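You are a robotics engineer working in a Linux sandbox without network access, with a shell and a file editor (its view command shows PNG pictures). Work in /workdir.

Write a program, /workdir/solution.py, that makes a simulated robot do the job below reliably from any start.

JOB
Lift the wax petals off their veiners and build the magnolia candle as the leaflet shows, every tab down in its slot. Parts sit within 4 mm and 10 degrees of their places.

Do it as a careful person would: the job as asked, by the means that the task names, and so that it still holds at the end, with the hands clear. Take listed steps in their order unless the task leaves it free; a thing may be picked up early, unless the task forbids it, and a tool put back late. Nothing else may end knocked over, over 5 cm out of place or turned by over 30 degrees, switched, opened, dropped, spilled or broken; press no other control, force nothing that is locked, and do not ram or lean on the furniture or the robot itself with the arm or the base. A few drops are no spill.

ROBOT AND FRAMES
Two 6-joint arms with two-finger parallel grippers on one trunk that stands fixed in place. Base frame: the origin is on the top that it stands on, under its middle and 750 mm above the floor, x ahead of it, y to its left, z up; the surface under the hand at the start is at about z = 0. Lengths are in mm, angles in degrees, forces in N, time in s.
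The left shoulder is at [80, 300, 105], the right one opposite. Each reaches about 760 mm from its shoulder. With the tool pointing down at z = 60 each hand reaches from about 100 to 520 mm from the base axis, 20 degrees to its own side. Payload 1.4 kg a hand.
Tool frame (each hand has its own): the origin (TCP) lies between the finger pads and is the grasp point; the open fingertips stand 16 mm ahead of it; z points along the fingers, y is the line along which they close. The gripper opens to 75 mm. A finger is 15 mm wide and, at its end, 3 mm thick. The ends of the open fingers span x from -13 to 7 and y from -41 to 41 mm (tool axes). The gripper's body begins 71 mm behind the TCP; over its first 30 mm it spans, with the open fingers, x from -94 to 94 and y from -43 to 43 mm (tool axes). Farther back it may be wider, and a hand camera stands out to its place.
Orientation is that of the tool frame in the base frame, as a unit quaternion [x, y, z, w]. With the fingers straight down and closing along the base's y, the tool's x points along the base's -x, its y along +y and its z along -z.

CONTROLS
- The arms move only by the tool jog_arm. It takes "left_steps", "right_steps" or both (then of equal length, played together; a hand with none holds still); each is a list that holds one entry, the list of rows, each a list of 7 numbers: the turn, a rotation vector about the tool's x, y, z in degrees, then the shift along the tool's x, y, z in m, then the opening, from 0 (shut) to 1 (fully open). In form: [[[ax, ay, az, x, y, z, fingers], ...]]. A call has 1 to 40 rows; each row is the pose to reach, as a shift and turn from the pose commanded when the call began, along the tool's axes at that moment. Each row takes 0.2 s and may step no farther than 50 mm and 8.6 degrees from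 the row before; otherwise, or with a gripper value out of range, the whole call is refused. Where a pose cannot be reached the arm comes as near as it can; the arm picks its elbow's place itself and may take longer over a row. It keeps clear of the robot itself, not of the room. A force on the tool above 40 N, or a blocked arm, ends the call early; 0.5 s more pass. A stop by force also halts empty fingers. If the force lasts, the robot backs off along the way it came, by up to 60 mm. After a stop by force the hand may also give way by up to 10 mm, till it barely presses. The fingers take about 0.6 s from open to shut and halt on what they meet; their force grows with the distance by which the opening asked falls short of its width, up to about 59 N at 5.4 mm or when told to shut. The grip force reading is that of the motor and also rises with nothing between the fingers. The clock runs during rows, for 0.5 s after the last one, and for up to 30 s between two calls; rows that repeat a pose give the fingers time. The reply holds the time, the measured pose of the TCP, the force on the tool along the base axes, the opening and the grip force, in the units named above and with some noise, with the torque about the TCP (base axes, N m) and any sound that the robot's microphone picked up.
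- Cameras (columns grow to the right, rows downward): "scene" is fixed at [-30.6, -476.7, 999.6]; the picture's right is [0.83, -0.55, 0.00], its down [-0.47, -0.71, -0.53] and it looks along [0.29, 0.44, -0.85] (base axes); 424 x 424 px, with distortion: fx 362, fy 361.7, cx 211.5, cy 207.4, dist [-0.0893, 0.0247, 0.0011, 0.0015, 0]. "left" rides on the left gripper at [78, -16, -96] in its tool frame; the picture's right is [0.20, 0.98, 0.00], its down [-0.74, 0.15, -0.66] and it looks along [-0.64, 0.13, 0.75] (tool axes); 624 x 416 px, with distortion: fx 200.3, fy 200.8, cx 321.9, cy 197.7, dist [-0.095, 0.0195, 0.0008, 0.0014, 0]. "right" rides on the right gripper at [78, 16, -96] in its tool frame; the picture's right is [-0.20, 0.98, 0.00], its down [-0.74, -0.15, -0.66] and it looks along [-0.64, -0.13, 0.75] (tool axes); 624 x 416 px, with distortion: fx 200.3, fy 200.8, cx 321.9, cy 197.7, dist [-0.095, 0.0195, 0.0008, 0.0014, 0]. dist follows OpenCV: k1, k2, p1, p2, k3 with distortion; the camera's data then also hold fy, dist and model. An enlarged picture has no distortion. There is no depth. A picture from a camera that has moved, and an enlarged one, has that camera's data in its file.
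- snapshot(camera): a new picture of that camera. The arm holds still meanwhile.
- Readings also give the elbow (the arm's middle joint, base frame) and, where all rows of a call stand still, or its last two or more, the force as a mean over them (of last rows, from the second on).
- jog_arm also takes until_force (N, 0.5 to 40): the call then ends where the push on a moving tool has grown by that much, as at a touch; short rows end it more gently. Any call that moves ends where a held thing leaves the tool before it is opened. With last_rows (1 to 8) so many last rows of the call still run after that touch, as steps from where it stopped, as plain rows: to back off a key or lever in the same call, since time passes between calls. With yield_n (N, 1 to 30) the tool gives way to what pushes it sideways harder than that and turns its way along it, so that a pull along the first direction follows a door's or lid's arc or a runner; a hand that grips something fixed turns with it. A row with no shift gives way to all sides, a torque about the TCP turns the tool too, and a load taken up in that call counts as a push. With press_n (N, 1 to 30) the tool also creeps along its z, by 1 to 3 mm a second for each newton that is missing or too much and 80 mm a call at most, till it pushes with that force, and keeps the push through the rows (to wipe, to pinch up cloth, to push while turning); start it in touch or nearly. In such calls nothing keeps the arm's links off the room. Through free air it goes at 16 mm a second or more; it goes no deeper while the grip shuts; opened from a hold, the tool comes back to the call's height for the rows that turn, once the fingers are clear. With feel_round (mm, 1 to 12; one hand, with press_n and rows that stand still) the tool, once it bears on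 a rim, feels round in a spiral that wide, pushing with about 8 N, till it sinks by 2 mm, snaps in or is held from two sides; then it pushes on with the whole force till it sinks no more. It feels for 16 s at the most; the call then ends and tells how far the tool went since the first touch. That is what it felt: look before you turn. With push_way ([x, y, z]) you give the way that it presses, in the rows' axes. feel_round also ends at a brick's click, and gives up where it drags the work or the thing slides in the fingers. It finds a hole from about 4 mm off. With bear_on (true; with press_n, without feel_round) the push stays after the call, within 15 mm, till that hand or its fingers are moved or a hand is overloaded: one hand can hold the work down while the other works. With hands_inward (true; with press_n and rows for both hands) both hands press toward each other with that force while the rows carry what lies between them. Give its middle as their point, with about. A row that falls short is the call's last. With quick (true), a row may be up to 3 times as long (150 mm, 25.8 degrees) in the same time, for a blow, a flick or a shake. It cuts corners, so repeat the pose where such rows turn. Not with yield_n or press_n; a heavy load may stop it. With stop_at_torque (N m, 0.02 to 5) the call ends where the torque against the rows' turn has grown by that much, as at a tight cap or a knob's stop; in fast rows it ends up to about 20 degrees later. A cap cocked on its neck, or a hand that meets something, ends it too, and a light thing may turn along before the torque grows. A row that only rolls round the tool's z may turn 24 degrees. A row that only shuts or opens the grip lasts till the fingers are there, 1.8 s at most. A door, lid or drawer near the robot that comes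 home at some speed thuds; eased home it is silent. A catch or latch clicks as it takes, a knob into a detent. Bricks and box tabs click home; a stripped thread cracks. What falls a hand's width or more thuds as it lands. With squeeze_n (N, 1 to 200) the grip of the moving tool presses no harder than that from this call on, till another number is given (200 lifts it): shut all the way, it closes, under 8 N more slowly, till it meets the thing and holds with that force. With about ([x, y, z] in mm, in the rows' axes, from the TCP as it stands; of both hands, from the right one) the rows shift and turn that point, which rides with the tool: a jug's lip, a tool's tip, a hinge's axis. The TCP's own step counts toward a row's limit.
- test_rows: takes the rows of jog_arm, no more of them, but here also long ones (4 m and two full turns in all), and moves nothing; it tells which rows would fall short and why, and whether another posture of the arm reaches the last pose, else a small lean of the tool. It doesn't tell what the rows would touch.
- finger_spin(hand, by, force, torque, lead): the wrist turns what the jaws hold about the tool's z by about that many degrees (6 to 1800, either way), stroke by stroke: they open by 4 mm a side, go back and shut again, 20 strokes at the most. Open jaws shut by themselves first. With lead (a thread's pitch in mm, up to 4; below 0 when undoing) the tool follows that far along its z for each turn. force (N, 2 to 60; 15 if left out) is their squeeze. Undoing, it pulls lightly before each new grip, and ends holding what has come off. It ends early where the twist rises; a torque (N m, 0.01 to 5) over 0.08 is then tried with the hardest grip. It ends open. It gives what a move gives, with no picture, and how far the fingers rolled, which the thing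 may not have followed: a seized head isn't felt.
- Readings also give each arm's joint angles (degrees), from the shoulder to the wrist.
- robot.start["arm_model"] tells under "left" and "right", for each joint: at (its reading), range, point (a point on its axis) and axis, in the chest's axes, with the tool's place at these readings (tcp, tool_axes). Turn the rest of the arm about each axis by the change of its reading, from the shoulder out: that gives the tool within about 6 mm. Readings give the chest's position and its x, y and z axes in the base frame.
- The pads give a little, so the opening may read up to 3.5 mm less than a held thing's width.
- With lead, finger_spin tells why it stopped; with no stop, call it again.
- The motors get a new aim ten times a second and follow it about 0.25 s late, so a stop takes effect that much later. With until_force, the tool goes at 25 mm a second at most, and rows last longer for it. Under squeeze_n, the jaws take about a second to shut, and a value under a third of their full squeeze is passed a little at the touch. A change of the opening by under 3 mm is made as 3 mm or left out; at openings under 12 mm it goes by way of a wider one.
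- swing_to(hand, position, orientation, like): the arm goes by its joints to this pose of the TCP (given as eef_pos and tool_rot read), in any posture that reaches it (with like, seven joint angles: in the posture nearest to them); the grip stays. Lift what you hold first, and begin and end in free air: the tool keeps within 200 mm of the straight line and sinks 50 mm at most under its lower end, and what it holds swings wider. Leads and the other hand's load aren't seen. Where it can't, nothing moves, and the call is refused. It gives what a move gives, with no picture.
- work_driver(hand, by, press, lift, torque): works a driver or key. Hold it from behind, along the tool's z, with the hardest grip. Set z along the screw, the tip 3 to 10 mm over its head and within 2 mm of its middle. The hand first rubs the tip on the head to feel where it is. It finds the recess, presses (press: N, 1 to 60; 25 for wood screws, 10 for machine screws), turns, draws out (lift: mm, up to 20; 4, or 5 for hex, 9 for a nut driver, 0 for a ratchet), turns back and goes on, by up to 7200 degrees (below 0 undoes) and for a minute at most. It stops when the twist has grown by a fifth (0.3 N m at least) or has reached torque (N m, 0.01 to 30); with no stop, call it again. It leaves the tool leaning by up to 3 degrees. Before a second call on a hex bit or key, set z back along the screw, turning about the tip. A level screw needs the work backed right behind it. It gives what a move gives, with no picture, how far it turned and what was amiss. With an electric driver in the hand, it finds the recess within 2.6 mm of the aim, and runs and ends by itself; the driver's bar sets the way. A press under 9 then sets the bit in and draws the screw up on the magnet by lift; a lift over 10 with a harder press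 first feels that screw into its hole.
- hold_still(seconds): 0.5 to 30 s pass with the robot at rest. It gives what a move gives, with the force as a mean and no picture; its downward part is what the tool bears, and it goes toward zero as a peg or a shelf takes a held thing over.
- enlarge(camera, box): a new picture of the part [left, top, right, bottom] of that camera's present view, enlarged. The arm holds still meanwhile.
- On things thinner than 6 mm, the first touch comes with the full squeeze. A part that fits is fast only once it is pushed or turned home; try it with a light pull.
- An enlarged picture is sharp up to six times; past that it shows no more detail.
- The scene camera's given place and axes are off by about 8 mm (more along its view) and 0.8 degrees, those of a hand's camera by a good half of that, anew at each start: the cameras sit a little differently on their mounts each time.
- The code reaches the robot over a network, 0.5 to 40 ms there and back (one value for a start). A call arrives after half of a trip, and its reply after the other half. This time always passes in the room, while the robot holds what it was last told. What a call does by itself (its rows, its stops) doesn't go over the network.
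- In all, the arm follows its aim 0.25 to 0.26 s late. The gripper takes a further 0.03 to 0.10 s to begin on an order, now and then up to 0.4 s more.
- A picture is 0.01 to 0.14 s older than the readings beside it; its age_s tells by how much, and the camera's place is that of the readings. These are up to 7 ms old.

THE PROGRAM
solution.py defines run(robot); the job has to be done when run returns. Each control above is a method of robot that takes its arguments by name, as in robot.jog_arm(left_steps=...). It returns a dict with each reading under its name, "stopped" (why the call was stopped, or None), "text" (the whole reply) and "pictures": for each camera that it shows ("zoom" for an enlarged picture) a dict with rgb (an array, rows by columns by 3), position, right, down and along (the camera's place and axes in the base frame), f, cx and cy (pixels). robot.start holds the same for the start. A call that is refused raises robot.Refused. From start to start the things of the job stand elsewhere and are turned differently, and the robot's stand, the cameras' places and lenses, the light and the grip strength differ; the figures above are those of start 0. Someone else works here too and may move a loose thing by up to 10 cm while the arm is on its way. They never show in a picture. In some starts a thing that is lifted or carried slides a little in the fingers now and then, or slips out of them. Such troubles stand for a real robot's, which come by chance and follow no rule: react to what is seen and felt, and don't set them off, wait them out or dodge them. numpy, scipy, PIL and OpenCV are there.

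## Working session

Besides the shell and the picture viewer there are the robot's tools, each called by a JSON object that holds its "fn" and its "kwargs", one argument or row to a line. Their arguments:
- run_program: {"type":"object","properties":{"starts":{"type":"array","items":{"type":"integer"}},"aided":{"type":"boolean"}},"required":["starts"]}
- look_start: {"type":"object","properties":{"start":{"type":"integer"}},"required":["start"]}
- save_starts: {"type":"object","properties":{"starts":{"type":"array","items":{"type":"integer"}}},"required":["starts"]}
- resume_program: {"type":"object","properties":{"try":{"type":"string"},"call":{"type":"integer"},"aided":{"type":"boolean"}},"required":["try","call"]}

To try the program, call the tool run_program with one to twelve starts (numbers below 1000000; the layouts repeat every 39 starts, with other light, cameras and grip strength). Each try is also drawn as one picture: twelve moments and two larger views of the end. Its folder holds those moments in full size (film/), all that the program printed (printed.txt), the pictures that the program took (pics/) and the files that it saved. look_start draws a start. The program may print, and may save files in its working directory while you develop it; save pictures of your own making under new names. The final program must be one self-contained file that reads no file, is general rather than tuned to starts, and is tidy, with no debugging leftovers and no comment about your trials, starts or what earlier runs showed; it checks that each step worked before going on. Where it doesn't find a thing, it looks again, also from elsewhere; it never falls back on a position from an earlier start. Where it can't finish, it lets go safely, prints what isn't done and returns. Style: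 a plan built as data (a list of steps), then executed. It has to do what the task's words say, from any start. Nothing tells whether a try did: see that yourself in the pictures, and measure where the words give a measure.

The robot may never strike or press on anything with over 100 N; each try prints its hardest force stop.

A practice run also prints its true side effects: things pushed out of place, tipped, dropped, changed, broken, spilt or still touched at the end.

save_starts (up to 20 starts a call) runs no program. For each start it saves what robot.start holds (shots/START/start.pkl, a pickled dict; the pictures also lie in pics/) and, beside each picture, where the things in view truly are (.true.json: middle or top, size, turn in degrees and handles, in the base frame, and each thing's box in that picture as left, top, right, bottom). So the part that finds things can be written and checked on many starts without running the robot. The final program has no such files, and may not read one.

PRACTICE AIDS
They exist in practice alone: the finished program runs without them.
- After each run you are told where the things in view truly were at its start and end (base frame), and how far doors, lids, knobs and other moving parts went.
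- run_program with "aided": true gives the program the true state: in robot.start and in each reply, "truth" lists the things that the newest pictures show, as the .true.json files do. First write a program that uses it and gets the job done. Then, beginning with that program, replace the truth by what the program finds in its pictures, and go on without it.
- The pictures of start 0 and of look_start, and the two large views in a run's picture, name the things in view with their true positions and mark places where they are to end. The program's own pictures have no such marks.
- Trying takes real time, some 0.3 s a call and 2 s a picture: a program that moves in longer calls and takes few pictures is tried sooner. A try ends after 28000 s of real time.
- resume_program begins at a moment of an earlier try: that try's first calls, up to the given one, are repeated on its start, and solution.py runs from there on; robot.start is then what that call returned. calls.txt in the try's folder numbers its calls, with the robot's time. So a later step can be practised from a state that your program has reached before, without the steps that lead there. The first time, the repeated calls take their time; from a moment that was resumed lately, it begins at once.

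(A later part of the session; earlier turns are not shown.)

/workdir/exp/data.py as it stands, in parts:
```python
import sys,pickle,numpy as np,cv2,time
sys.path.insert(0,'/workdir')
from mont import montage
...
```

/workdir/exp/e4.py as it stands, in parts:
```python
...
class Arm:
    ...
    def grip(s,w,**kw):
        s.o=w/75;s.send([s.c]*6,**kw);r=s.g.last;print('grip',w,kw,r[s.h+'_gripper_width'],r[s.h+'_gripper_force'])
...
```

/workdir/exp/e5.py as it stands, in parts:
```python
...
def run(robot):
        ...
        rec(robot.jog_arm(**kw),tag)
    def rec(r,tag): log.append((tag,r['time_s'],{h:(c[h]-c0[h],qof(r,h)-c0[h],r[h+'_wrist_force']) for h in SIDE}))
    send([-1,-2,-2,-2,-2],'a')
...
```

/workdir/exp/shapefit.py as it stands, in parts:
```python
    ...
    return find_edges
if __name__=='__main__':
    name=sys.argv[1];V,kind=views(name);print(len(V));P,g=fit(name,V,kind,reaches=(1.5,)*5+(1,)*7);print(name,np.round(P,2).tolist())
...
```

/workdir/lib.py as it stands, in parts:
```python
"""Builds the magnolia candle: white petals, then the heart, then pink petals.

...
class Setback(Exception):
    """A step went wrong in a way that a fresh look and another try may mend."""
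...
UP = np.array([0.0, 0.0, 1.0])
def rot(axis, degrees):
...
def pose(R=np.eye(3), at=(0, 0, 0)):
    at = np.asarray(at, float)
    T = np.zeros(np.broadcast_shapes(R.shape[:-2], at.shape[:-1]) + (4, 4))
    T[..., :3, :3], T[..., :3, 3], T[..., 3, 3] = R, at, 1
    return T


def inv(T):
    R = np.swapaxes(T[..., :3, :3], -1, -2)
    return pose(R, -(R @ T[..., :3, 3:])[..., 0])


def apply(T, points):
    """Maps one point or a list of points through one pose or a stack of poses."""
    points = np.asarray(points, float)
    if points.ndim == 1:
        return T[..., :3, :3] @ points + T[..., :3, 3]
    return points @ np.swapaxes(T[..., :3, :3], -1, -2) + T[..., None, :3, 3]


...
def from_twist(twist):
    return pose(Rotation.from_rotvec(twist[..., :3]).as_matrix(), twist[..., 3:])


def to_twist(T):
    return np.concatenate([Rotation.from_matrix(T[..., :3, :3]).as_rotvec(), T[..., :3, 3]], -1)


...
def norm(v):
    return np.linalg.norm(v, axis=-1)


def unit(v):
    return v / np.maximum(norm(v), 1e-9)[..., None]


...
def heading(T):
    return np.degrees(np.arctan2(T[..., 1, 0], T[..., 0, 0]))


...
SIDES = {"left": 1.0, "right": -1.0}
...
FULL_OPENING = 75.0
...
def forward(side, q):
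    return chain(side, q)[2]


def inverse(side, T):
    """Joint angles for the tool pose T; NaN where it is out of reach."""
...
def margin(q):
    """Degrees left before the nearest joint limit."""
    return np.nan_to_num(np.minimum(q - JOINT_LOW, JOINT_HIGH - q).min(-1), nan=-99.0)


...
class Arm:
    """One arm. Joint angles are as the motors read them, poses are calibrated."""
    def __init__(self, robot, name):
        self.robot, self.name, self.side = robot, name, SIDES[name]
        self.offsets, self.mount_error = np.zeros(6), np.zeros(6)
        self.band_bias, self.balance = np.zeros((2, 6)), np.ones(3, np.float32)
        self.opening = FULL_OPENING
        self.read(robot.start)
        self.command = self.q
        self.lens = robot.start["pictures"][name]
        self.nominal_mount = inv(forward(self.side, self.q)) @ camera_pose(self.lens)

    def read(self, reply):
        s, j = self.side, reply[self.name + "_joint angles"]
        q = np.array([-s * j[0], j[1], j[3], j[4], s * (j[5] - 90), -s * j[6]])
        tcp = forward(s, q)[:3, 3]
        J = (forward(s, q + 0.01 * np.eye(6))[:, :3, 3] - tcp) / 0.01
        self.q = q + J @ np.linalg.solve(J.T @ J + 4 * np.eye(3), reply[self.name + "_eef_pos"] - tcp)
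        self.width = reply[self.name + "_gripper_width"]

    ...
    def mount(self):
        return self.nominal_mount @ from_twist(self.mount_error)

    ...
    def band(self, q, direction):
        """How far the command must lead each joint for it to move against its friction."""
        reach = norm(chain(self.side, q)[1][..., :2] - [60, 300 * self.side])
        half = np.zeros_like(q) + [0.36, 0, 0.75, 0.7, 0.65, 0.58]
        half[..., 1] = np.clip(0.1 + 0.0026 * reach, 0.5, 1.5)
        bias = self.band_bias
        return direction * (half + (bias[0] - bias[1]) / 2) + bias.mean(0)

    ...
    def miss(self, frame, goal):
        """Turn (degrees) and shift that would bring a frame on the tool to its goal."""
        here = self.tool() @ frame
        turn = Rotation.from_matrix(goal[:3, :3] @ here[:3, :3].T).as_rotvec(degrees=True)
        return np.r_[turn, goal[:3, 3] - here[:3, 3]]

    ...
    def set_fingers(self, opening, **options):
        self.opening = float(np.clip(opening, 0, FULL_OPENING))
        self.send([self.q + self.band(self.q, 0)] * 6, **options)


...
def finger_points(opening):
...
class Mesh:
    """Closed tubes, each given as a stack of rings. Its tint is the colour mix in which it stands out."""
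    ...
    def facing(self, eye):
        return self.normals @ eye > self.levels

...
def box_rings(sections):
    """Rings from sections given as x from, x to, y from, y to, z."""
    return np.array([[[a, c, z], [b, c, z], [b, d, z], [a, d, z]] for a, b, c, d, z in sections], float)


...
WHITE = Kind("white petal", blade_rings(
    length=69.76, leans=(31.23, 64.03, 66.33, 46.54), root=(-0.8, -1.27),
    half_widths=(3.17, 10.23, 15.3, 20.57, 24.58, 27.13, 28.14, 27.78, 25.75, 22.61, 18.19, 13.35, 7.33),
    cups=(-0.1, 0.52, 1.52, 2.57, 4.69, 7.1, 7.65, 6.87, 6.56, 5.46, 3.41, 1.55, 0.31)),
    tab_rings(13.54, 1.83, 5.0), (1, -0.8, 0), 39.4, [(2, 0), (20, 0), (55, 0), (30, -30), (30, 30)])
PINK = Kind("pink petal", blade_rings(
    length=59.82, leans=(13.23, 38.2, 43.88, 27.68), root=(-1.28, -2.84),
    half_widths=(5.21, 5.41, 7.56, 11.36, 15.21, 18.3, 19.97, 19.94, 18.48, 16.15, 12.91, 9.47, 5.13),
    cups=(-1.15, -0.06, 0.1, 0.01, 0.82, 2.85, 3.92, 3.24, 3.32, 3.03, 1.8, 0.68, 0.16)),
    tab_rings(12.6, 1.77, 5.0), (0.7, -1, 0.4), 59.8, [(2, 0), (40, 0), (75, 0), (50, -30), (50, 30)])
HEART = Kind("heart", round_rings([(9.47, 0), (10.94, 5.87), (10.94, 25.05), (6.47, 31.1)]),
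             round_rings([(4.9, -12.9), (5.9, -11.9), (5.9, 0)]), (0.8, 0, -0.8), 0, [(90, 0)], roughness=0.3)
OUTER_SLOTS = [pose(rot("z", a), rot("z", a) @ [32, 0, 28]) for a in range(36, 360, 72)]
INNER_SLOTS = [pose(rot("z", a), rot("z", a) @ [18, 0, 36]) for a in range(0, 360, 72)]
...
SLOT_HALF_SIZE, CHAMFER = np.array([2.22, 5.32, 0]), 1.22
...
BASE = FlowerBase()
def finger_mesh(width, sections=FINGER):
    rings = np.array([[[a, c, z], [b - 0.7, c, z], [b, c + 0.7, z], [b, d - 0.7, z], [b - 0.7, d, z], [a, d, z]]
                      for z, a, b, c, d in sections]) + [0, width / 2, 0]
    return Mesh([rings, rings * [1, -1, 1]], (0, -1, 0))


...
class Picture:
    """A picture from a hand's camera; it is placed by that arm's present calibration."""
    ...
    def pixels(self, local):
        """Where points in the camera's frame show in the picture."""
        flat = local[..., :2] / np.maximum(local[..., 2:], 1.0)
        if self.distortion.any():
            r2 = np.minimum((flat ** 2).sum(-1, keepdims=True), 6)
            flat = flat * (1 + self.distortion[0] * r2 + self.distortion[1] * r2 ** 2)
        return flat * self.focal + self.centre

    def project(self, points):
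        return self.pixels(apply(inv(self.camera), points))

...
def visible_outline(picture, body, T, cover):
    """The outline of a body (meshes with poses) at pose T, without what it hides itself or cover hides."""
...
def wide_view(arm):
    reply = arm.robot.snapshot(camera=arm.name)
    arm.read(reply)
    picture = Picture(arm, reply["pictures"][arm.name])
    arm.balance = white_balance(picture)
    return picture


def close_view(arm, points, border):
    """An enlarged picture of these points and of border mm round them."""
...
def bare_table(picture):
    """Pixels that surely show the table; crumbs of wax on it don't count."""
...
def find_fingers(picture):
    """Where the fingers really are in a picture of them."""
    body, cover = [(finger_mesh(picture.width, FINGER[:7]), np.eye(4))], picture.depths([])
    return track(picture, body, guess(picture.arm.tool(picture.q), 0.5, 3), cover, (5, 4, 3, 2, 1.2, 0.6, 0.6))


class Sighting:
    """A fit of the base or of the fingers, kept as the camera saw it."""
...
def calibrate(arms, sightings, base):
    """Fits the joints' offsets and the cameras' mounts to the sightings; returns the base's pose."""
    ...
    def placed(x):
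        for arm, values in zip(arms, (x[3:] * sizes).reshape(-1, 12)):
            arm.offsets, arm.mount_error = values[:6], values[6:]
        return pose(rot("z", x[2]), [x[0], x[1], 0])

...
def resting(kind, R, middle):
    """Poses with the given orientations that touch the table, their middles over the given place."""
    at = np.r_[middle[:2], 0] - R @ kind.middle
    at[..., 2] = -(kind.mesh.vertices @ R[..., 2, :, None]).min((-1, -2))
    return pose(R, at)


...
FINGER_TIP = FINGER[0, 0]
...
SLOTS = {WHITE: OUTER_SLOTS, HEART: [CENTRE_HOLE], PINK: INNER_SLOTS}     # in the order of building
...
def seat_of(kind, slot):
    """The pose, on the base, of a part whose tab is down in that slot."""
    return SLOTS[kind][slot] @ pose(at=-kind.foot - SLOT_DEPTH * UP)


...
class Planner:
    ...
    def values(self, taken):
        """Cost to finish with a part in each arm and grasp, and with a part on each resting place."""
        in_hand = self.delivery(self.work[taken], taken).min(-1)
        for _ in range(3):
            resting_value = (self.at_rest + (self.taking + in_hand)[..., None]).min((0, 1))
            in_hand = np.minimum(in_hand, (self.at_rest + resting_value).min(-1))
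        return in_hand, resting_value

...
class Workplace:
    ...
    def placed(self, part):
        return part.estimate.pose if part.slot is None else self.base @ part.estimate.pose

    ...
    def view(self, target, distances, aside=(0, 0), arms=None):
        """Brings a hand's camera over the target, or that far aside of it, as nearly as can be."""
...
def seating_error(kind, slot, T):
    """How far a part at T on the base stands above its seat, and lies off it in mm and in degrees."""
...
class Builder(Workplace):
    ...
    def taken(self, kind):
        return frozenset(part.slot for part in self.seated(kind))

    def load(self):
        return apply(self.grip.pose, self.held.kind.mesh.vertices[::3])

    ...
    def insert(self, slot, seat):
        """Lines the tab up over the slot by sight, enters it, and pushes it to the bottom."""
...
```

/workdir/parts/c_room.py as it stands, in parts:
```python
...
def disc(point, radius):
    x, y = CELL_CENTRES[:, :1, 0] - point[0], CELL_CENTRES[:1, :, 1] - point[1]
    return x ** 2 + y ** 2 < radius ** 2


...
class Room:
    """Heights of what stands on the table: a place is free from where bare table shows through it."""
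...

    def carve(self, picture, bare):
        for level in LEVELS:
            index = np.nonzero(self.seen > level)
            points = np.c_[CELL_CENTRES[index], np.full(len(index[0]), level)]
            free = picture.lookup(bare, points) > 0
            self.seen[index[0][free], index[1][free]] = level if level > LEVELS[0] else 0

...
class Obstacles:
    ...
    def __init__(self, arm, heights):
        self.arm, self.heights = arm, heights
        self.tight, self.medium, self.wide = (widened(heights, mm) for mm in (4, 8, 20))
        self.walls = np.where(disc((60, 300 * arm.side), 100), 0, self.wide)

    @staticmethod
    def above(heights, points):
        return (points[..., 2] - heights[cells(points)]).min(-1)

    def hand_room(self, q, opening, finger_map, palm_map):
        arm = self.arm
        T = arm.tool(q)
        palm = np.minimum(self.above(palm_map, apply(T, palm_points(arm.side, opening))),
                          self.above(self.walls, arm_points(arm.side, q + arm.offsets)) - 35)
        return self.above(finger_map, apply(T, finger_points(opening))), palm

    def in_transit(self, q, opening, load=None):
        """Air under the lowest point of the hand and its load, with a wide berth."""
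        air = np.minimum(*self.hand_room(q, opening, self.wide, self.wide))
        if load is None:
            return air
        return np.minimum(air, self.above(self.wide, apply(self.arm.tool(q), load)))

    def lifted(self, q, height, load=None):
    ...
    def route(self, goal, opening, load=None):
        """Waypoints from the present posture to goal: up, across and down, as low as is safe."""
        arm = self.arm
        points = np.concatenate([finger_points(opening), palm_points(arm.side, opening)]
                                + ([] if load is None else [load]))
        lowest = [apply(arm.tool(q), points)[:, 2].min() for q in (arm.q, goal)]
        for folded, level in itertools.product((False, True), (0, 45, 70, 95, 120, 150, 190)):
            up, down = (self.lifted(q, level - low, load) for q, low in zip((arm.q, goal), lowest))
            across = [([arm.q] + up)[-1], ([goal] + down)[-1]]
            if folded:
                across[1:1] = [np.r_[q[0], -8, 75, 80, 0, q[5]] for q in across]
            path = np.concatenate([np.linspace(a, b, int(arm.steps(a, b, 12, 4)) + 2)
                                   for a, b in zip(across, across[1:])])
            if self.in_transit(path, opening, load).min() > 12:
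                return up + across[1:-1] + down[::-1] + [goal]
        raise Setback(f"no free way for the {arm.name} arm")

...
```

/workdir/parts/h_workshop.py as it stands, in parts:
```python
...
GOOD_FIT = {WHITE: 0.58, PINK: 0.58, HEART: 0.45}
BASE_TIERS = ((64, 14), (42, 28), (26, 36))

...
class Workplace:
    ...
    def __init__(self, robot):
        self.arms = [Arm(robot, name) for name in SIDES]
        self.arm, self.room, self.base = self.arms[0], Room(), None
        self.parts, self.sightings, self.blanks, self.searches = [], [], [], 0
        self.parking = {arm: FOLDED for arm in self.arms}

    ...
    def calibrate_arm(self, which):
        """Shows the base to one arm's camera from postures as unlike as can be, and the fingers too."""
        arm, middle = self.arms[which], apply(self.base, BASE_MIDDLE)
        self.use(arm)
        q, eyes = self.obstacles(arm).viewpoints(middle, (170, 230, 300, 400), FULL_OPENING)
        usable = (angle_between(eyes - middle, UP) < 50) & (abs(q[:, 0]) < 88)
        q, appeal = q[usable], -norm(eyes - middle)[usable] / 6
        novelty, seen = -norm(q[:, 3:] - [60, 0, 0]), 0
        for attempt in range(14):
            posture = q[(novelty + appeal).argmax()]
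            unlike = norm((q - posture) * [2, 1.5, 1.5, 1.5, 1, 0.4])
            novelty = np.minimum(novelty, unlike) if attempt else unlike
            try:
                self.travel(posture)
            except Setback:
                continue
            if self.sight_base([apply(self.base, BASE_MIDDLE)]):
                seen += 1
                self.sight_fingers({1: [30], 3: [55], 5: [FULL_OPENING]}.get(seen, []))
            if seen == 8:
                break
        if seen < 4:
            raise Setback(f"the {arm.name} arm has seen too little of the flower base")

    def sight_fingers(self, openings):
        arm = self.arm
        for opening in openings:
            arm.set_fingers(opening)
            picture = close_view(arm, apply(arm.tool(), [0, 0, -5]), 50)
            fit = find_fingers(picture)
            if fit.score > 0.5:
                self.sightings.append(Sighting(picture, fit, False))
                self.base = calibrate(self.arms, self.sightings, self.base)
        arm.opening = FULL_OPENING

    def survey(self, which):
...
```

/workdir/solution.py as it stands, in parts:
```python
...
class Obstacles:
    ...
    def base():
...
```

```bash
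cd /workdir && cat > exp/mock.py <<'E'
import pickle,json,glob,os,sys,time,numpy as np,cv2
from scipy.spatial.transform import Rotation
sys.path.insert(0,'/workdir')
import lib as L
from lib import *
COL={'white petal':(191,170,163),'pink petal':(179,125,136),'heart':(152,120,46)}
class Mock:
    class Refused(Exception): pass
    def __init__(s,n,trouble=''):
        r=s.r=np.random.default_rng(n);s.trouble=trouble;s.start=pickle.load(open('/workdir/shots/%d/start.pkl'%(n%20),'rb'))
        A={h:Arm(s,h) for h in SIDES};s.q={h:a.q for h,a in A.items()};s.cmd=dict(s.q);s.A=A
        s.off={h:r.normal(0,1.5,6) for h in A};s.mount={h:a.nominal_mount@from_twist(r.normal(0,1,6)*np.r_[[.005]*3,2,2,4]) for h,a in A.items()}
        s.t=0;s.w={h:75. for h in A};s.calls=0;s.pics=0;s.cpu=0;s.held=None;s.lens={h:dict(s.start['pictures'][h]) for h in A}
        B=np.array([r.choice([285,335]),r.choice([-155,-55,45,145,245]),0]);s.base=pose(at=B);s.parts=[];s.boxes=[];used=[]
        def spot(lo,hi):
            while 1:
                p=np.array([r.uniform(170,B[0]+130),B[1]+r.uniform(lo,hi),0])
                if norm(p-B)>115 and abs(p[1])<520 and all(norm(p-u)>85 for u in used) and norm(p[:2]-[60,300*np.sign(p[1])])>150: used.append(p);return p
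        for k,lo,hi in [(WHITE,-100,440)]*5+[(PINK,-440,100)]*5+[(HEART,-400,-100)]:
            s.parts.append([k,resting(k,rot('z',r.uniform(0,360))@rot('y',k.rest_tilt),spot(lo,hi))])
        for i in range(4): s.boxes.append(pose(at=spot(-440,440)))
        s.box=Mesh([box_rings([(-25,25,-18,18,0),(-25,25,-18,18,25)])])
        for h in A: s.start['pictures'][h]=s.render(h,s.lens[h])
    def tool(s,h): return forward(SIDES[h],s.q[h]+s.off[h])
    def render(s,h,lens):
        t0=time.process_time();s.pics+=1
        P=Picture(s.A[h],dict(lens,rgb=np.zeros((416,624,3),np.uint8)));view=inv(s.tool(h)@s.mount[h]);im=np.zeros((832,1248,3),np.uint8)+np.uint8([85,100,85])
        def poly(X,c):
            l=apply(view,X)
            if l[:,2].min()>10: cv2.fillPoly(im,[np.round((P.pixels(l)*2+.5)*16).astype(np.int32)],c,8,4)
        circ=lambda r,z:apply(s.base,rot('z',np.arange(0,360,5))[:,:,0]*r+z*UP)
        for z in np.arange(0,14.1,2): poly(circ(62-.9*(z==14),z),(50,62,52))
        for z in np.arange(14,28.1,2): poly(circ(40.12-.5*(z==28),z),(110,125,84))
        mouth=np.array([[1,1,0],[1,-1,0],[-1,-1,0],[-1,1,0]])*SLOT_HALF_SIZE-CHAMFER*UP
        for S in OUTER_SLOTS: poly(apply(s.base@S,mouth),(25,30,20))
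        for z in np.arange(28,36.1,2): poly(circ(24,z),(110,125,84))
        for S in INNER_SLOTS: poly(apply(s.base@S,mouth),(25,30,20))
        poly(circ(6.3,36),(25,30,20))
        tris=[]
        for mesh,T,c in [(k.crown if norm(T[:3,3]-s.base[:3,3]-30*UP)<36 and T[2,3]<37 else k.mesh,T,COL[k.name]) for k,T in s.parts]+[(s.box,T,(125,120,112)) for T in s.boxes]+[(finger_mesh(s.w[h]),s.tool(h),(45,45,45))]:
            f=mesh.facing(inv(view@T)[:3,3]);l=apply(view@T,mesh.vertices)[mesh.faces[f]];sh=.85+.15*(unit(mesh.normals[f])@T[2,:3])
            uv=P.pixels(l);ok=(l[...,2].min(1)>10)&(uv.max(1)>0).all(1)&(uv.min(1)<P.size).all(1)
            tris+=list(zip(l[ok,:,2].mean(1),np.round((uv[ok]*2+.5)*16).astype(np.int32),(sh[ok,None]*c).tolist()))
        for d,u,c in sorted(tris,key=lambda e:-e[0]): cv2.fillConvexPoly(im,u,c,8,4)
        im=cv2.GaussianBlur(cv2.resize(im,(624,416),interpolation=cv2.INTER_AREA),(0,0),.7);s.cpu+=time.process_time()-t0
        return dict(lens,rgb=im)
    def reply(s,stopped=None,**k):
        r=dict(stopped=stopped,text='',time_s=s.t,**k);s.calls+=1;s.t+=.5
        for h,q in s.q.items():
            d=SIDES[h];r[h+'_joint angles']=[-d*q[0],q[1],0,q[2],q[3],90+d*q[4],-d*q[5]];r[h+'_eef_pos']=forward(d,q)[:3,3];r[h+'_gripper_width']=s.w[h];r[h+'_wrist_force']=np.zeros(3)
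        return r
    def swing_to(s,hand,**k): s.cmd[hand]=s.q[hand];return s.reply()
    def hold_still(s,seconds): s.t+=seconds;return s.reply()
    def release(s,why):
        h,p,G=s.held;s.held=None;k,T=p
        for i in range(len(SLOTS[k])):
            S=s.base@seat_of(k,i)
            if norm(apply(T,k.foot)-apply(S,k.foot))<5: print('  mock: seated',k.name,i,np.round(apply(T,k.foot)-apply(S,k.foot),2));p[1]=S;return
        print('  mock:',why,k.name,'from %.1f'%apply(T,k.mesh.vertices)[:,2].min());m=apply(T,k.middle)
        if norm(m[:2]-s.base[:2,3])<115: m[:2]=s.base[:2,3]+unit(m[:2]-s.base[:2,3])*115
        p[1]=resting(k,rot('z',heading(T))@rot('y',k.rest_tilt),m)
    def jog_arm(s,**k):
        for h in s.q:
            if h+'_steps' in k:
                d=SIDES[h];T=forward(d,s.cmd[h]);rows=np.array(k[h+'_steps'][0]);s.t+=.2*len(rows)
                P=T@from_twist(np.c_[np.radians(rows[:,:3]),rows[:,3:6]*1000]);A=np.r_[[T],P];tw=to_twist(inv(A[:-1])@A[1:])
                assert norm(tw[:,3:]).max()<50 and np.degrees(norm(tw[:,:3])).max()<8.6
                Q=inverse(d,P);assert margin(Q).min()>-1.5,Q[margin(Q).argmin()];noise=s.r.normal(0,.08,6)
                for q,o in zip(Q,rows[:,6]*75):
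                    b=abs(s.A[h].band(q,np.ones(6))+noise);s.q[h]=np.clip(s.q[h],q-b,q+b);s.cmd[h]=q;T=s.tool(h)
                    if s.held and s.held[0]==h:
                        s.held[1][1]=T@s.held[2]
                        if o>0: s.release('released')
                        elif 's' in s.trouble and s.r.random()<.003: s.release('SLIP');s.w[h]=0;return s.reply('left the tool')
                        else: continue
                    s.w[h]=o
                    if o==0:
                        for p in s.parts:
                            v=apply(inv(T)@p[1],np.r_[p[0].skin,p[0].tab.reshape(-1,3)]);v=v[(v[:,2]<15.2)&(v[:,2]>-20)&(v[:,0]<6.7)&(v[:,0]>-5-.9*(15-v[:,2]))&(abs(v[:,1])<35)]
                            if len(v)>1 and abs(v[:,1].max()+v[:,1].min())<14:
                                s.w[h]=np.ptp(v[:,1])-1;c=(v[:,1].max()+v[:,1].min())/2;s.held=(h,p,pose(at=[0,-c,0])@inv(T)@p[1]);p[1]=T@s.held[2];print('  mock: took',p[0].name,'%.1f off %.1f tip %.1f'%(s.w[h],c,apply(T,finger_points(s.w[h]))[:,2].min()));break
                    if 'm' in s.trouble and not s.held and s.r.random()<.01:
                        p=min(s.parts,key=lambda p:norm(p[1][:3,3]-T[:3,3]))
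                        if 60<norm(p[1][:3,3]-T[:3,3])<130 and norm(p[1][:2,3]-s.base[:2,3])>60:
                            N=pose(at=rot('z',s.r.uniform(0,360))[:,0]*s.r.uniform(20,100))@p[1];m=apply(N,p[0].middle)
                            if all(norm(m-apply(o[1],o[0].middle))>70 for o in s.parts if o is not p) and all(norm(m-b[:3,3])>70 for b in s.boxes) and norm(m-s.base[:3,3])>110: p[1]=N;print('  mock: MOVED',p[0].name)
        return s.reply()
    def snapshot(s,camera): return s.reply(pictures={camera:s.render(camera,s.lens[camera])})
    def enlarge(s,camera,box):
        l=s.lens[camera];assert 0<=box[0]<box[2]<=624 and 0<=box[1]<box[3]<=416,box
        P=Picture(s.A[camera],l);c=cv2.undistortPoints(((np.reshape(box,(2,1,2))-P.centre)/P.focal),np.eye(3),P.distortion)[:,0];f=624/(c[1,0]-c[0,0]);m=c.mean(0)
        return s.reply(pictures={'zoom':s.render(camera,dict(f=f,cx=312-f*m[0],cy=208-f*m[1]))})
if __name__=='__main__':
    os.makedirs('/tmp/mock',exist_ok=True);os.chdir('/tmp/mock')
    for n in map(int,sys.argv[2:]):
        G={'__name__':'lib'};exec(compile(open('/workdir/solution.py').read(),'/workdir/solution.py','exec'),G);m=Mock(n,sys.argv[1]);t0=time.process_time();G['run'](m);print(n,'sim %.0f calls %d pics %d cpu %.0f'%(m.t,m.calls,m.pics,time.process_time()-t0-m.cpu),m.base[:2,3])
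E
cat > exp/harness.py <<'E'


# ================================================================ practice harness
import time, pickle, traceback, builtins
np.set_printoptions(precision=2, suppress=True, linewidth=200)
class _S: f=None; calls=0; t=0; n=0; last=None; b=None; depth=0; truth=None; pics=0; shots=[]; keep=[]
def log(*a):
    if _S.f is None: _S.f=open("log.txt","w")
    _S.f.write("[%d %.0fs] "%(_S.calls,_S.t)+" "*_S.depth+" ".join("%.2f"%x if isinstance(x,(float,np.floating)) else str(x) for x in a)+"\n");_S.f.flush()
def print(*a): log("PRINT",*a); builtins.print(*a)
class _Robot:
    def __init__(s,r): s.r=r;s.start=r.start;s.Refused=r.Refused
    def __getattr__(s,name):
        def call(**k):
            _S.calls+=1
            r=getattr(s.r,name)(**k);_S.t=r["time_s"];_S.last=r;_S.pics+=name in("snapshot","enlarge")
            if r.get("truth"): _S.truth=r["truth"]
            if r["stopped"]: log("STOPPED",name,r["stopped"])
            for line in r["text"].split("\n"):
                if any(w in line for w in("sound","thud","click","crack","short by","heard")): log("TEXT",line[:200])
            return r
        return call
def _att(T): return "yaw %.0f tilt %.1f roll %.1f"%(np.degrees(np.arctan2(-T[0,1],T[1,1])),np.degrees(np.arctan2(-T[2,0],T[2,2])),np.degrees(np.arcsin(np.clip(T[2,1],-1,1))))
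def _g(G): return "%s phi %.0f side %.0f at %s"%("B" if G[0,0]>0 else "A",np.degrees(np.arctan2(G[0,2],-G[2,2])),np.degrees(np.arcsin(G[1,2])),apply(G,[0,0,FINGER_TIP]))
def _truth(kind,T):
    ts=[t for t in _S.truth or [] if kind.name in t["name"]]
    if not ts: return ""
    t=min(ts,key=lambda t:norm(np.array(t["centre"])-T[:3,3]));return "true %s yaw %s tilt %s"%(t["centre"],t["yaw"],t["tilt"])
def _wrap(cls,name,before=None,after=None):
    f=getattr(cls,name)
    def g(s,*a,**k):
        if before: log(name,*before(s,*a,**k))
        _S.depth+=1
        try: r=f(s,*a,**k)
        finally: _S.depth-=1
        if after: log(name,"->",*after(s,r,*a,**k))
        return r
    setattr(cls,name,g)
_track=track
def track(picture,body,prior,cover,*a,**k):
    fit=_track(picture,body,prior,cover,*a,**k)
    if getattr(picture,"call",None) is None: picture.call=_S.calls;picture.fits={};_flush();_S.shots.append(picture)
    key=body[0][0]
    if key not in picture.fits or fit.score>picture.fits[key][0].score or key in(WHITE.crown,PINK.crown): picture.fits[key]=(fit,body,cover,prior)
    return fit
def _flush():
    for p in _S.shots:
        rec=dict(arm=p.arm.name,camera=p.camera,tool=p.arm.tool(p.q),width=p.width,focal=p.focal,centre=p.centre,balance=p.arm.balance,jpg=cv2.imencode(".jpg",p.rgb[:,:,::-1],[1,97,cv2.IMWRITE_JPEG_SAMPLING_FACTOR,cv2.IMWRITE_JPEG_SAMPLING_FACTOR_444])[1],call=p.call,fits=[])
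        for fit,body,cover,prior in p.fits.values():
            names=[("base" if m is BASE else next((k.name+(" crown" if m is k.crown else "") for k in SLOTS if m in(k.mesh,k.crown)),"fingers"),P) for m,P in body]
            rec["fits"].append(dict(body=names,pose=fit.pose,score=fit.score,prior=(prior.pose,prior.cov),uv=np.float32(p.project(apply(fit.pose,visible_outline(p,body,fit.pose,cover)[0])))))
        with open("shots.pkl","ab") as f: pickle.dump(rec,f)
    _S.shots.clear()
def _force(s): return np.array(_S.last[s.arm.name+"_wrist_force"])
_wrap(Builder,"sight_base",after=lambda s,r,e:(s.arm.name,r,s.arm.q.round(),s.base[:2,3] if r else "",heading(s.base) if r else "",s.arm.offsets))
_wrap(Builder,"scan",before=lambda s,t,*a,**k:(t,))
_wrap(Builder,"identify",after=lambda s,r,k,p:(p,)+((s.parts[-1].kind.name,s.parts[-1].estimate.score,s.parts[-1].estimate.pose[:3,3],_att(s.parts[-1].estimate.pose)) if r else ("no",)))
_wrap(Builder,"inspect",after=lambda s,r,p:(s.arm.name,p.kind.name,p in s.parts,p.estimate.score,p.estimate.pose[:3,3],_att(p.estimate.pose),"low",apply(p.estimate.pose,p.kind.mesh.vertices)[:,2].min(),_truth(p.kind,p.estimate.pose)))
_wrap(Builder,"choose",after=lambda s,r,k:(k.name,r[0].slot,r[0].estimate.pose[:3,3],r[1].name,_g(r[2].pose),"" if r[2].for_slots else "TAB","left %.1f"%s.planner.to_finish[s.taken(k)]))
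_wrap(Builder,"measure",after=lambda s,r,p,*a:(r,p.estimate.score,p.estimate.pose[:3,3],_att(p.estimate.pose),"low",apply(p.estimate.pose,p.kind.mesh.vertices)[:,2].min()))
_wrap(Builder,"close_on",before=lambda s,p,g,T:(s.arm.q.round(),_g(inv(T)@s.arm.tool()),"F",_force(s)))
_wrap(Builder,"see_held",after=lambda s,r,*a:(s.grip.score,"w",s.arm.width,_g(inv(s.grip.pose)),*((lambda T:("foot",apply(T,s.held.kind.foot),_att(T)))(inv(_S.flower.pose@SLOTS[s.held.kind][_S.slot])@s.arm.tool()@s.grip.pose) if _S.slot is not None else ()),"F",_force(s)))
def _fl(s,r,*a): _S.flower=r[0];return (r[0].score,to_twist(inv(s.base)@r[0].pose)*np.r_[[57.3]*3,1,1,1])
_wrap(Builder,"see_flower",after=_fl)
def _ins(s,slot,seat): _S.slot=slot;return (slot,)
_S.slot=None
_wrap(Builder,"insert",before=_ins)
def _fe(s,k): _S.slot=None;return (k.name,"cpu %.0f pics %d"%(time.process_time(),_S.pics))
_wrap(Builder,"fetch",before=_fe)
_wrap(Builder,"set_down",before=lambda s,goal,g:(goal[:3,3],_att(goal)))
_wrap(Builder,"check_seated",after=lambda s,r,f,ps:[x for p in ps for x in(p.kind.name,p.slot,p.estimate.score,np.array(seating_error(p.kind,p.slot,p.estimate.pose)),_att(inv(SLOTS[p.kind][p.slot])@p.estimate.pose),_truth(p.kind,s.placed(p)))])
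_wrap(Builder,"back_off",before=lambda s:(s.arm.width,))
_wrap(Arm,"settle",after=lambda s,r,f,g,*a,**k:(r,s.miss(f,g)))
_run=run
def run(robot):
    try: _run(_Robot(robot))
    except Exception: log(traceback.format_exc());builtins.print(traceback.format_exc()[-600:])
    _flush();log("END cpu %.0f pics %d"%(time.process_time(),_S.pics))
E
cat > build.sh <<'E'
#!/bin/bash
cd /workdir; cat parts/*.py > lib.py
if [ "$1" == "final" ]; then cp lib.py solution.py; elif [ "$1" == "dev" ]; then cat lib.py exp/harness.py > solution.py; fi
E
./build.sh dev; rm -f /tmp/mock/*; time python3 exp/mock.py - 0; tail -50 /tmp/mock/log.txt
```

```text
calibrate the farther arm: the right arm has seen too little of the flower base
calibrate the farther arm: the right arm has seen too little of the flower base
calibrate the farther arm: the right arm has seen too little of the flower base
Not done: calibrate the farther arm; survey the farther arm's side; survey the nearer arm's side; seat white petal 1 of 5; seat white petal 2 of 5; seat white petal 3 of 5; seat white petal 4 of 5; seat white petal 5 of 5; seat heart 1 of 1; seat pink petal 1 of 5; seat pink petal 2 of 5; seat pink petal 3 of 5; seat pink petal 4 of 5; seat pink petal 5 of 5
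0 sim 102 calls 48 pics 19 cpu 4 [285. 145.]
[9 11s] sight_base -> left True [-14.   7.  84.  71. -22. -75.] [286.46 145.1 ] 0.14 [-0.    0.12  0.13  0.26 -0.05 -0.12]
[11 16s] sight_base -> left True [-32. -18. 112.  60.  -1.   2.] [284.04 144.95] -0.08 [ 0.   -0.44  1.07  0.28 -0.6   0.04]
[16 25s] sight_base -> left True [  14.  -43.  132.   74.  -36. -113.] [284.96 144.83] -0.15 [ 0.   -0.03  0.84  0.15 -0.61  0.3 ]
[20 36s] sight_base -> left True [-80.   5.  97.  78.  35.  88.] [284.56 144.11] -0.22 [-0.   -0.07  0.93  0.13 -0.8   0.33]
[25 46s] sight_base -> left True [ -9.  19.  85.  80. -38.  -8.] [284.43 144.17] -0.24 [-0.   -0.11  0.95  0.13 -0.82  0.39]
[27 51s] sight_base -> left True [ -41.   13.   84.   83.   24. -107.] [284.49 143.99] -0.22 [-0.   -0.2   1.03  0.07 -0.83  0.42]
[32 61s] sight_base -> left True [  6. -44. 128.  61. -40. 114.] [284.47 144.25] -0.25 [ 0.   -0.23  1.05  0.08 -0.82  0.49]
[35 70s] sight_base -> left True [ -16.  -45.  139.   46.    1. -106.] [284.48 144.21] -0.24 [ 0.   -0.2   1.03  0.09 -0.82  0.47]
[38 79s] sight_base -> left True [-43.  15.  84.  79.   0.  92.] [284.55 144.24] -0.23 [ 0.   -0.21  1.03  0.09 -0.81  0.46]
[42 90s] sight_base -> right True [62. 34. 52. 68.  0. -1.] [284.39 143.97] -0.28 [ 2.16  1.02 -0.49 -1.62 -0.67  0.35]
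[44 92s] PRINT calibrate the farther arm: the right arm has seen too little of the flower base
[44 92s] back_off 30.00
[45 94s] PRINT calibrate the farther arm: the right arm has seen too little of the flower base
[45 94s] back_off 75.00
[46 96s] PRINT calibrate the farther arm: the right arm has seen too little of the flower base
[46 96s] back_off 75.00
[48 102s] PRINT Not done: calibrate the farther arm; survey the farther arm's side; survey the nearer arm's side; seat white petal 1 of 5; seat white petal 2 of 5; seat white petal 3 of 5; seat white petal 4 of 5; seat white petal 5 of 5; seat heart 1 of 1; seat pink petal 1 of 5; seat pink petal 2 of 5; seat pink petal 3 of 5; seat pink petal 4 of 5; seat pink petal 5 of 5
[48 102s] END cpu 4 pics 17
real	0m4.371s
user	0m4.407s
sys	0m0.116s
```

```bash
cd /workdir && python3 - <<'E'
p='parts/c_room.py';s=open(p).read()
s=s.replace('''        self.walls = np.where(disc((60, 300 * arm.side), 100), 0, self.wide)
''','''        self.walls = np.where(disc((60, 300 * arm.side), 100), 0, self.medium)
''')
s=s.replace('''    def in_transit(self, q, opening, load=None):
        """Air under the lowest point of the hand and its load, with a wide berth."""
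        air = np.minimum(*self.hand_room(q, opening, self.wide, self.wide))
        if load is None:
            return air
        return np.minimum(air, self.above(self.wide, apply(self.arm.tool(q), load)))
''','''    def in_transit(self, q, opening, load=None, narrow=False):
        """Air under the lowest point of the hand and its load, with a wide berth as a rule."""
        heights = self.tight if narrow else self.wide
        air = np.minimum(*self.hand_room(q, opening, heights, heights))
        if load is None:
            return air
        return np.minimum(air, self.above(heights, apply(self.arm.tool(q), load)))
''')
s=s.replace('''        for folded, level in itertools.product((False, True), (0, 45, 70, 95, 120, 150, 190)):''','''        for narrow, folded, level in itertools.product((False, True), (False, True), (0, 45, 70, 95, 120, 150, 190)):''')
s=s.replace('''            if self.in_transit(path, opening, load).min() > 12:
''','''            air = self.in_transit(path, opening, load, narrow)
            leaving = narrow * min(8, (air > 12).argmax())
            if air[leaving:].min() > 12:
''')
s=s.replace('''    def carve(self, picture, bare):
''','''    def carve(self, picture, bare):
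''')
open(p,'w').write(s)
p='parts/h_workshop.py';s=open(p).read()
s=s.replace("self.parts, self.sightings, self.blanks, self.searches = [], [], [], 0","self.parts, self.sightings, self.overviews, self.blanks, self.searches = [], [], [], [], 0")
s=s.replace('''                self.sight_fingers({1: [30], 3: [55], 5: [FULL_OPENING]}.get(seen, []))
            if seen == 8:
                break
        if seen < 4:
            raise Setback(f"the {arm.name} arm has seen too little of the flower base")

    def sight_fingers(self, openings):
        arm = self.arm
        for opening in openings:
            arm.set_fingers(opening)
            picture = close_view(arm, apply(arm.tool(), [0, 0, -5]), 50)
            fit = find_fingers(picture)
            if fit.score > 0.5:
                self.sightings.append(Sighting(picture, fit, False))
                self.base = calibrate(self.arms, self.sightings, self.base)
        arm.opening = FULL_OPENING
''','''                if seen in FINGER_SIGHTINGS:
                    self.sight_fingers(FINGER_SIGHTINGS[seen])
            if seen == 8:
                break
        if seen < 4:
            raise Setback(f"the {arm.name} arm has seen too little of the flower base")
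        self.room = Room()
        for picture in self.overviews:
            self.room.carve(picture, bare_table(picture))

    def sight_fingers(self, opening):
        arm = self.arm
        arm.set_fingers(opening)
        picture = close_view(arm, apply(arm.tool(), [0, 0, -5]), 50)
        fit = find_fingers(picture)
        if fit.score > 0.5:
            self.sightings.append(Sighting(picture, fit, False))
            self.base = calibrate(self.arms, self.sightings, self.base)
        self.overviews.append(wide_view(arm))
        arm.opening = FULL_OPENING
''')
s=s.replace("BASE_TIERS =","FINGER_SIGHTINGS = {1: 30, 3: 55, 5: FULL_OPENING}     # the opening to show after so many sightings of the base\nBASE_TIERS =")
open(p,'w').write(s)
E
./build.sh dev; rm -f /tmp/mock/*; time python3 exp/mock.py - 0; tail -n +8 /tmp/mock/log.txt | head -110 | cut -c1-170
```

```text
  mock: took white petal 55.3 off 0.5 tip 3.9
  mock: seated white petal 2 [ 1.21 -0.25 -0.85]
  mock: took white petal 55.3 off -0.2 tip 3.7
  mock: seated white petal 1 [-0.49 -0.2  -2.49]
  mock: took white petal 55.3 off 0.5 tip 4.5
  mock: seated white petal 3 [ 0.34 -0.51 -0.64]
  mock: took white petal 55.3 off -0.0 tip 4.9
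  mock: seated white petal 0 [ 0.99  0.62 -0.8 ]
  mock: took white petal 55.3 off 0.1 tip 4.7
  mock: seated white petal 4 [ 0.78 -0.58 -0.19]
  mock: took heart 20.8 off -0.2 tip 19.4
  mock: seated heart 0 [ 1.18 -0.86 -0.53]
  mock: took pink petal 38.9 off 0.2 tip 1.4
  mock: seated pink petal 1 [ 0.39  0.53 -0.39]
  mock: took pink petal 38.9 off -0.4 tip 1.1
  mock: seated pink petal 3 [ 0.43 -0.84 -0.43]
  mock: took pink petal 38.9 off 0.2 tip 1.0
  mock: seated pink petal 0 [-0.71 -0.14 -1.42]
  mock: took pink petal 38.9 off 0.3 tip 0.2
  mock: released pink petal from 1.0
  mock: took pink petal 38.9 off 1.2 tip 1.4
  mock: seated pink petal 2 [-0.7  -0.49 -0.6 ]
  mock: took pink petal 9.4 off 0.9 tip 1.3
  mock: released pink petal from 0.3
  mock: took pink petal 38.9 off -0.0 tip 1.4
  mock: seated pink petal 4 [ 0.25 -0.18 -0.85]
The magnolia candle is built.
0 sim 708 calls 439 pics 182 cpu 23 [285. 145.]
[38 71s] sight_base -> left True [-10. -47. 142.  37. -18. -64.] [284.29 144.16] -0.25 [-0.   -0.13  0.99  0.11 -0.84  0.51]
[41 79s] sight_base -> left True [-47.  11.  89.  77.   0. 107.] [284.37 144.16] -0.22 [ 0.   -0.16  1.01  0.1  -0.83  0.48]
[46 94s] sight_base -> right True [62. 42. 50. 61.  1. -1.] [284.11 143.75] -0.31 [ 2.15  1.01 -0.45 -1.55 -0.67  0.4 ]
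[51 102s] sight_base -> right True [ 47. -27. 144.  15.  13. 109.] [284.48 144.28] -0.17 [ 1.87  1.63 -1.46 -1.38 -0.78  0.13]
[54 110s] sight_base -> right True [ 80.  10. 108.  16. -24. -88.] [284.55 144.39] -0.14 [ 1.93  1.57 -1.35 -1.49 -0.91  0.15]
[61 124s] sight_base -> right True [ 6. 21. 95. 80. 57. 77.] [284.62 144.43] -0.09 [ 2.    1.53 -1.21 -1.67 -1.02  0.1 ]
[63 128s] sight_base -> right True [40. 22. 94. 25. 40. 61.] [284.65 144.5 ] -0.09 [ 1.99  1.52 -1.2  -1.68 -1.01  0.1 ]
[68 136s] sight_base -> right True [ 71.  10.  94.  53. -27. 108.] [284.66 144.55] -0.10 [ 1.98  1.5  -1.14 -1.75 -0.98  0.14]
[70 141s] sight_base -> right True [35. 50. 60. 80. 52. 95.] [284.73 144.62] -0.06 [ 1.98  1.49 -1.11 -1.79 -0.98  0.08]
[73 150s] sight_base -> right True [  56.   13.   89.   55.   27. -107.] [284.75 144.63] -0.04 [ 1.99  1.5  -1.14 -1.77 -1.    0.05]
[73 150s] scan [144.75 -95.37   0.  ]
[77 158s]  identify -> [ 232.29 -182.62   28.45] heart 0.91 [ 232.9  -182.72   13.65] yaw 0 tilt 0.1 roll -0.0
[78 158s]  identify -> [296.78 -64.26   4.68] pink petal 0.96 [270.77 -82.13   8.87] yaw 38 tilt 59.7 roll 0.0
[79 159s]  identify -> [326.83  55.56   4.68] pink petal 0.94 [328.06  52.51   8.42] yaw -40 tilt 59.8 roll 0.1
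[79 159s] scan [404.75 -95.37   0.  ]
[82 163s]  identify -> [400.54 -90.48   4.68] pink petal 0.96 [ 392.1  -122.95    8.99] yaw 72 tilt 59.7 roll -0.1
[83 164s]  identify -> [ 386.61 -236.85    4.68] pink petal 0.98 [ 416.77 -214.86    8.08] yaw -137 tilt 59.5 roll 0.2
[83 164s] scan [ 404.75 -255.37    0.  ]
[85 167s] scan [ 144.75 -255.37    0.  ]
[85 167s] scan [144.75  64.63   0.  ]
[89 175s]  identify -> [206.   222.66   4.68] pink petal 0.97 [209.46 255.19   8.95] yaw -98 tilt 59.7 roll -0.0
[89 175s] scan [404.75  64.63   0.  ]
[91 178s] scan [404.75 224.63   0.  ]
[94 181s]  identify -> [401.86 234.41   6.56] white petal 0.97 [373.88 258.43  12.32] yaw -40 tilt 39.2 roll -0.0
[95 182s]  identify -> [240.26 302.17   6.56] white petal 0.98 [258.96 336.7   12.42] yaw -112 tilt 39.4 roll -0.1
[95 182s] scan [144.75 224.63   0.  ]
[97 185s] scan [144.75 384.63   0.  ]
[100 190s]  identify -> [225.26 517.82   6.56] white petal 1.00 [257.76 531.94  12.33] yaw -154 tilt 39.4 roll -0.0
[101 191s]  identify -> [245.59 406.28   6.56] white petal 0.99 [212.6  396.18  12.3 ] yaw 21 tilt 39.4 roll 0.0
[102 191s]  identify -> [334.27 402.26   6.56] white petal 0.99 [361.49 374.46  12.22] yaw 138 tilt 39.4 roll -0.1
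[102 191s] scan [404.75 384.63   0.  ]
[104 194s] scan [404.75 544.63   0.  ]
[106 197s] scan [144.75 544.63   0.  ]
[108 200s] fetch white petal cpu 11 pics 54
[110 205s]  inspect -> left white petal True 0.98 [373.87 258.64  12.51] yaw -40 tilt 39.2 roll 0.3 low 0.84 
[112 207s]  inspect -> left white petal True 0.97 [258.31 337.26  12.47] yaw -112 tilt 39.2 roll -0.0 low 0.81 
[114 211s]  inspect -> left white petal True 0.98 [258.08 532.23  12.22] yaw -154 tilt 39.2 roll 0.2 low 0.56 
[116 213s]  inspect -> left white petal True 0.98 [213.   396.04  12.49] yaw 21 tilt 39.1 roll 0.2 low 0.83 
[118 215s]  inspect -> left white petal True 0.97 [362.29 374.28  12.44] yaw 138 tilt 39.1 roll 0.1 low 0.78 
[118 215s]  choose -> white petal None [362.29 374.28  12.44] left B phi 0 side 0 at [31.49 -0.   20.38]  left 5.2
[120 219s]  measure -> True 0.99 [361.89 374.34  11.5 ] yaw 138 tilt 39.5 roll 0.0 low -0.25
[122 221s]  measure -> True 1.00 [361.89 374.3   11.45] yaw 138 tilt 39.4 roll 0.0 low -0.28
[124 224s]  settle -> True [-0.6  -0.29  0.38 -0.05  0.69 -0.21]
[124 224s]  close_on [ 35.   2. 129.  38. -37.  74.] B phi 1 side 0 at [31.13  0.49 20.23] F [0. 0. 0.]
[127 228s]   see_held -> 0.95 w 55.32 B phi 1 side 0 at [31.13 -0.03 20.24] F [0. 0. 0.]
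[127 228s] insert 2
[129 233s]  see_flower -> 0.62 [ 0.17 -0.54  0.05 -0.09  0.12 -0.21]
[129 233s]  see_held -> 0.95 w 55.32 B phi 1 side 0 at [31.09 -0.03 20.2 ] foot [ 0.09 -1.07 15.64] yaw -0 tilt -0.6 roll -0.1 F [0. 0. 0.]
[131 235s]  see_flower -> 0.70 [ 0.2  -0.49  0.07  0.23  0.18 -0.44]
[131 235s]  see_held -> 0.97 w 55.32 B phi 1 side 0 at [31.07 -0.04 20.16] foot [ 0.16 -0.59  4.4 ] yaw 0 tilt -0.0 roll 0.0 F [0. 0. 0.]
[132 236s]  settle -> True [ 0.28  0.3  -0.53 -0.28  0.04  0.08]
[133 237s]  see_flower -> 0.69 [ 0.19 -0.46  0.05  0.25  0.16 -0.45]
[133 237s]  see_held -> 0.91 w 55.32 B phi 1 side 0 at [31.06 -0.04 20.15] foot [-1.53  0.82  4.33] yaw 1 tilt 0.3 roll 0.3 F [0. 0. 0.]
[135 239s]  see_flower -> 0.64 [ 0.17 -0.45  0.06  0.26  0.16 -0.41]
[135 239s]  see_held -> 0.99 w 55.32 B phi 1 side 0 at [31.03 -0.07 20.13] foot [ 0.62 -0.63 -3.22] yaw 1 tilt -1.2 roll -0.9 F [0. 0. 0.]
[137 241s]  see_flower -> 0.66 [ 0.16 -0.44  0.08  0.24  0.17 -0.39]
[137 241s]  see_held -> 0.99 w 55.32 B phi 1 side 0 at [31.01 -0.05 20.1 ] foot [ -0.84   0.21 -14.22] yaw 0 tilt 0.2 roll 0.1 F [0. 0. 0.]
[140 246s]   see_flower -> 0.68 [ 0.05 -0.33 -0.16 -0.2   0.08 -0.07]
[140 246s]  check_seated -> white petal 2 0.93 [0.14 0.49 0.26] yaw 0 tilt -0.2 roll -0.0 
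[140 246s] fetch white petal cpu 13 pics 68
[140 246s]  choose -> white petal None [258.08 532.23  12.22] left B phi 0 side 0 at [31.49 -0.   20.38]  left 4.2
[142 250s]  measure -> True 0.99 [257.88 531.9   11.5 ] yaw -154 tilt 39.4 roll 0.0 low -0.22
[144 252s]  measure -> True 1.00 [257.9  531.91  11.45] yaw -154 tilt 39.4 roll 0.0 low -0.26
[146 254s]  settle -> True [-0.01  0.19 -0.22 -0.31 -0.35  0.28]
[146 254s]  close_on [ 63. -18. 149.  14. -22.  30.] B phi -0 side -0 at [31.28 -0.2  19.9 ] F [0. 0. 0.]
[149 259s]   see_held -> 0.95 w 55.29 B phi -0 side -0 at [31.26 -0.04 19.89] F [0. 0. 0.]
[149 259s] insert 1
[152 265s]  see_flower -> 0.69 [-0.13 -0.33 -0.14 -0.01  0.4   0.18]
[152 265s]  see_held -> 0.91 w 55.29 B phi -0 side -0 at [31.25 -0.04 19.88] foot [-0.77 -0.63 56.48] yaw -0 tilt -0.2 roll 0.2 F [0. 0. 0.]
[154 268s]  see_flower -> 0.64 [-0.37 -0.25  0.05  0.    0.15 -0.22]
[154 268s]  see_held -> 0.96 w 55.29 B phi -0 side -0 at [31.23 -0.04 19.86] foot [-0.44 -0.74 16.01] yaw -0 tilt -0.2 roll -0.2 F [0. 0. 0.]
[156 269s]  see_flower -> 0.71 [-0.38 -0.28  0.07  0.03  0.1  -0.26]
[156 269s]  see_held -> 0.95 w 55.29 B phi -0 side -0 at [31.2  -0.03 19.82] foot [-0.43 -0.08  4.1 ] yaw 0 tilt 0.0 roll 0.1 F [0. 0. 0.]
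[158 272s]  settle -> True [ 0.13 -0.    0.65  0.38 -0.19  0.01]
[159 272s]  see_flower -> 0.72 [-0.39 -0.29  0.07  0.07  0.03 -0.34]
[159 272s]  see_held -> 0.94 w 55.29 B phi -0 side -0 at [31.2  -0.02 19.81] foot [-0.77 -0.63  4.18] yaw -1 tilt 0.1 roll 0.0 F [0. 0. 0.]
[161 274s]  see_flower -> 0.72 [-0.42 -0.29  0.1   0.05  0.03 -0.3 ]
[161 274s]  see_held -> 0.99 w 55.29 B phi -0 side -0 at [31.15 -0.06 19.75] foot [ 1.37  1.16 -3.59] yaw -1 tilt -1.4 roll 1.3 F [0. 0. 0.]
[163 276s]  see_flower -> 0.69 [-0.39 -0.34  0.12  0.11 -0.03 -0.38]
[163 276s]  see_held -> 0.97 w 55.29 B phi -0 side -0 at [31.15 -0.07 19.74] foot [  0.28   0.5  -15.82] yaw -0 tilt -0.1 roll 0.2 F [0. 0. 0.]
[166 281s]   see_flower -> 0.49 [-0.41 -0.31  0.06  0.04  0.08 -0.26]
[166 281s]  check_seated -> white petal 1 0.87 [0.01 0.5  0.64] yaw -0 tilt -0.3 roll 0.3 
[166 281s] fetch white petal cpu 14 pics 78
[166 281s]  choose -> white petal None [258.31 337.26  12.47] left B phi 16 side 0 at [33.44 -0.   20.52]  left 3.1
[169 288s]  measure -> True 1.00 [258.3  336.78  11.59] yaw -112 tilt 39.4 roll -0.1 low -0.09
[171 290s]  measure -> True 1.00 [258.25 336.83  11.55] yaw -112 tilt 39.4 roll -0.1 low -0.14
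[172 292s]  settle -> True [-0.09  0.06 -0.03 -0.52 -0.22 -0.28]
[172 292s]  close_on [-10. -19. 143.  50.  24. -77.] B phi 16 side 0 at [32.92  0.4  20.47] F [0. 0. 0.]
[175 296s]   see_held -> 0.80 w 55.29 B phi 16 side 0 at [32.94 -0.01 20.49] F [0. 0. 0.]
[175 296s] insert 3
[177 300s]  see_flower -> 0.78 [ 0.05  0.05  0.04 -0.08 -0.35  0.32]
[177 300s]  see_held -> 0.82 w 55.29 B phi 16 side 0 at [32.91 -0.03 20.43] foot [-0.01 -0.65 56.42] yaw -0 tilt -0.1 roll 0.1 F [0. 0. 0.]
[179 303s]  see_flower -> 0.81 [ 0.1   0.04  0.06 -0.05 -0.27  0.18]
[179 303s]  see_held -> 0.84 w 55.29 B phi 16 side 0 at [32.89 -0.03 20.41] foot [ 0.09 -0.24 15.69] yaw 0 tilt -0.1 roll -0.0 F [0. 0. 0.]
[181 305s]  see_flower -> 0.84 [ 0.12  0.    0.02 -0.04 -0.2   0.12]
[181 305s]  see_held -> 0.97 w 55.29 B phi 16 side 0 at [32.89 -0.04 20.38] foot [0.23 1.07 4.64] yaw -0 tilt -0.1 roll 0.2 F [0. 0. 0.]
[183 307s]  see_flower -> 0.78 [ 0.12  0.04  0.03 -0.04 -0.22  0.1 ]
[183 307s]  see_held -> 0.97 w 55.29 B phi 16 side 0 at [32.9  -0.03 20.42] foot [-0.28 -1.44 -4.  ] yaw -0 tilt 0.3 roll -1.6 F [0. 0. 0.]
[185 309s]  see_flower -> 0.80 [ 0.16  0.04  0.07 -0.04 -0.18  0.07]
[185 309s]  see_held -> 0.96 w 55.29 B phi 16 side 0 at [32.89 -0.04 20.39] foot [  0.15   0.34 -14.55] yaw -0 tilt -0.1 roll 0.1 F [0. 0. 0.]
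[188 314s]   see_flower -> 0.74 [-0.28 -0.16  0.06  0.05 -0.31  0.18]
[188 314s]  check_seated -> white petal 3 1.00 [-0.07  0.2   0.53] yaw -0 tilt 0.2 roll -0.2 
[188 314s] fetch white petal cpu 15 pics 87
[188 314s]  choose -> white petal None [213.   396.04  12.49] left A phi 32 side 0 at [36.12  0.   21.71]  left 2.1
[190 318s]  measure -> True 0.96 [212.79 395.73  11.88] yaw 21 tilt 39.4 roll 0.0 low 0.16
[192 320s]  measure -> True 0.98 [212.8  395.74  11.82] yaw 21 tilt 39.4 roll 0.0 low 0.10
[193 322s]  settle -> True [ 0.04 -0.15  0.03  0.75  0.18  0.48]
[193 322s]  close_on [ 28.  11. 118.  57.   2.   6.] A phi 32 side 0 at [35.8   0.11 20.84] F [0. 0. 0.]
[196 326s]   see_held -> 0.95 w 55.29 A phi 32 side 0 at [35.83  0.06 20.84] F [0. 0. 0.]
[196 326s] insert 0
real	0m25.908s
user	0m26.250s
sys	0m0.156s
```

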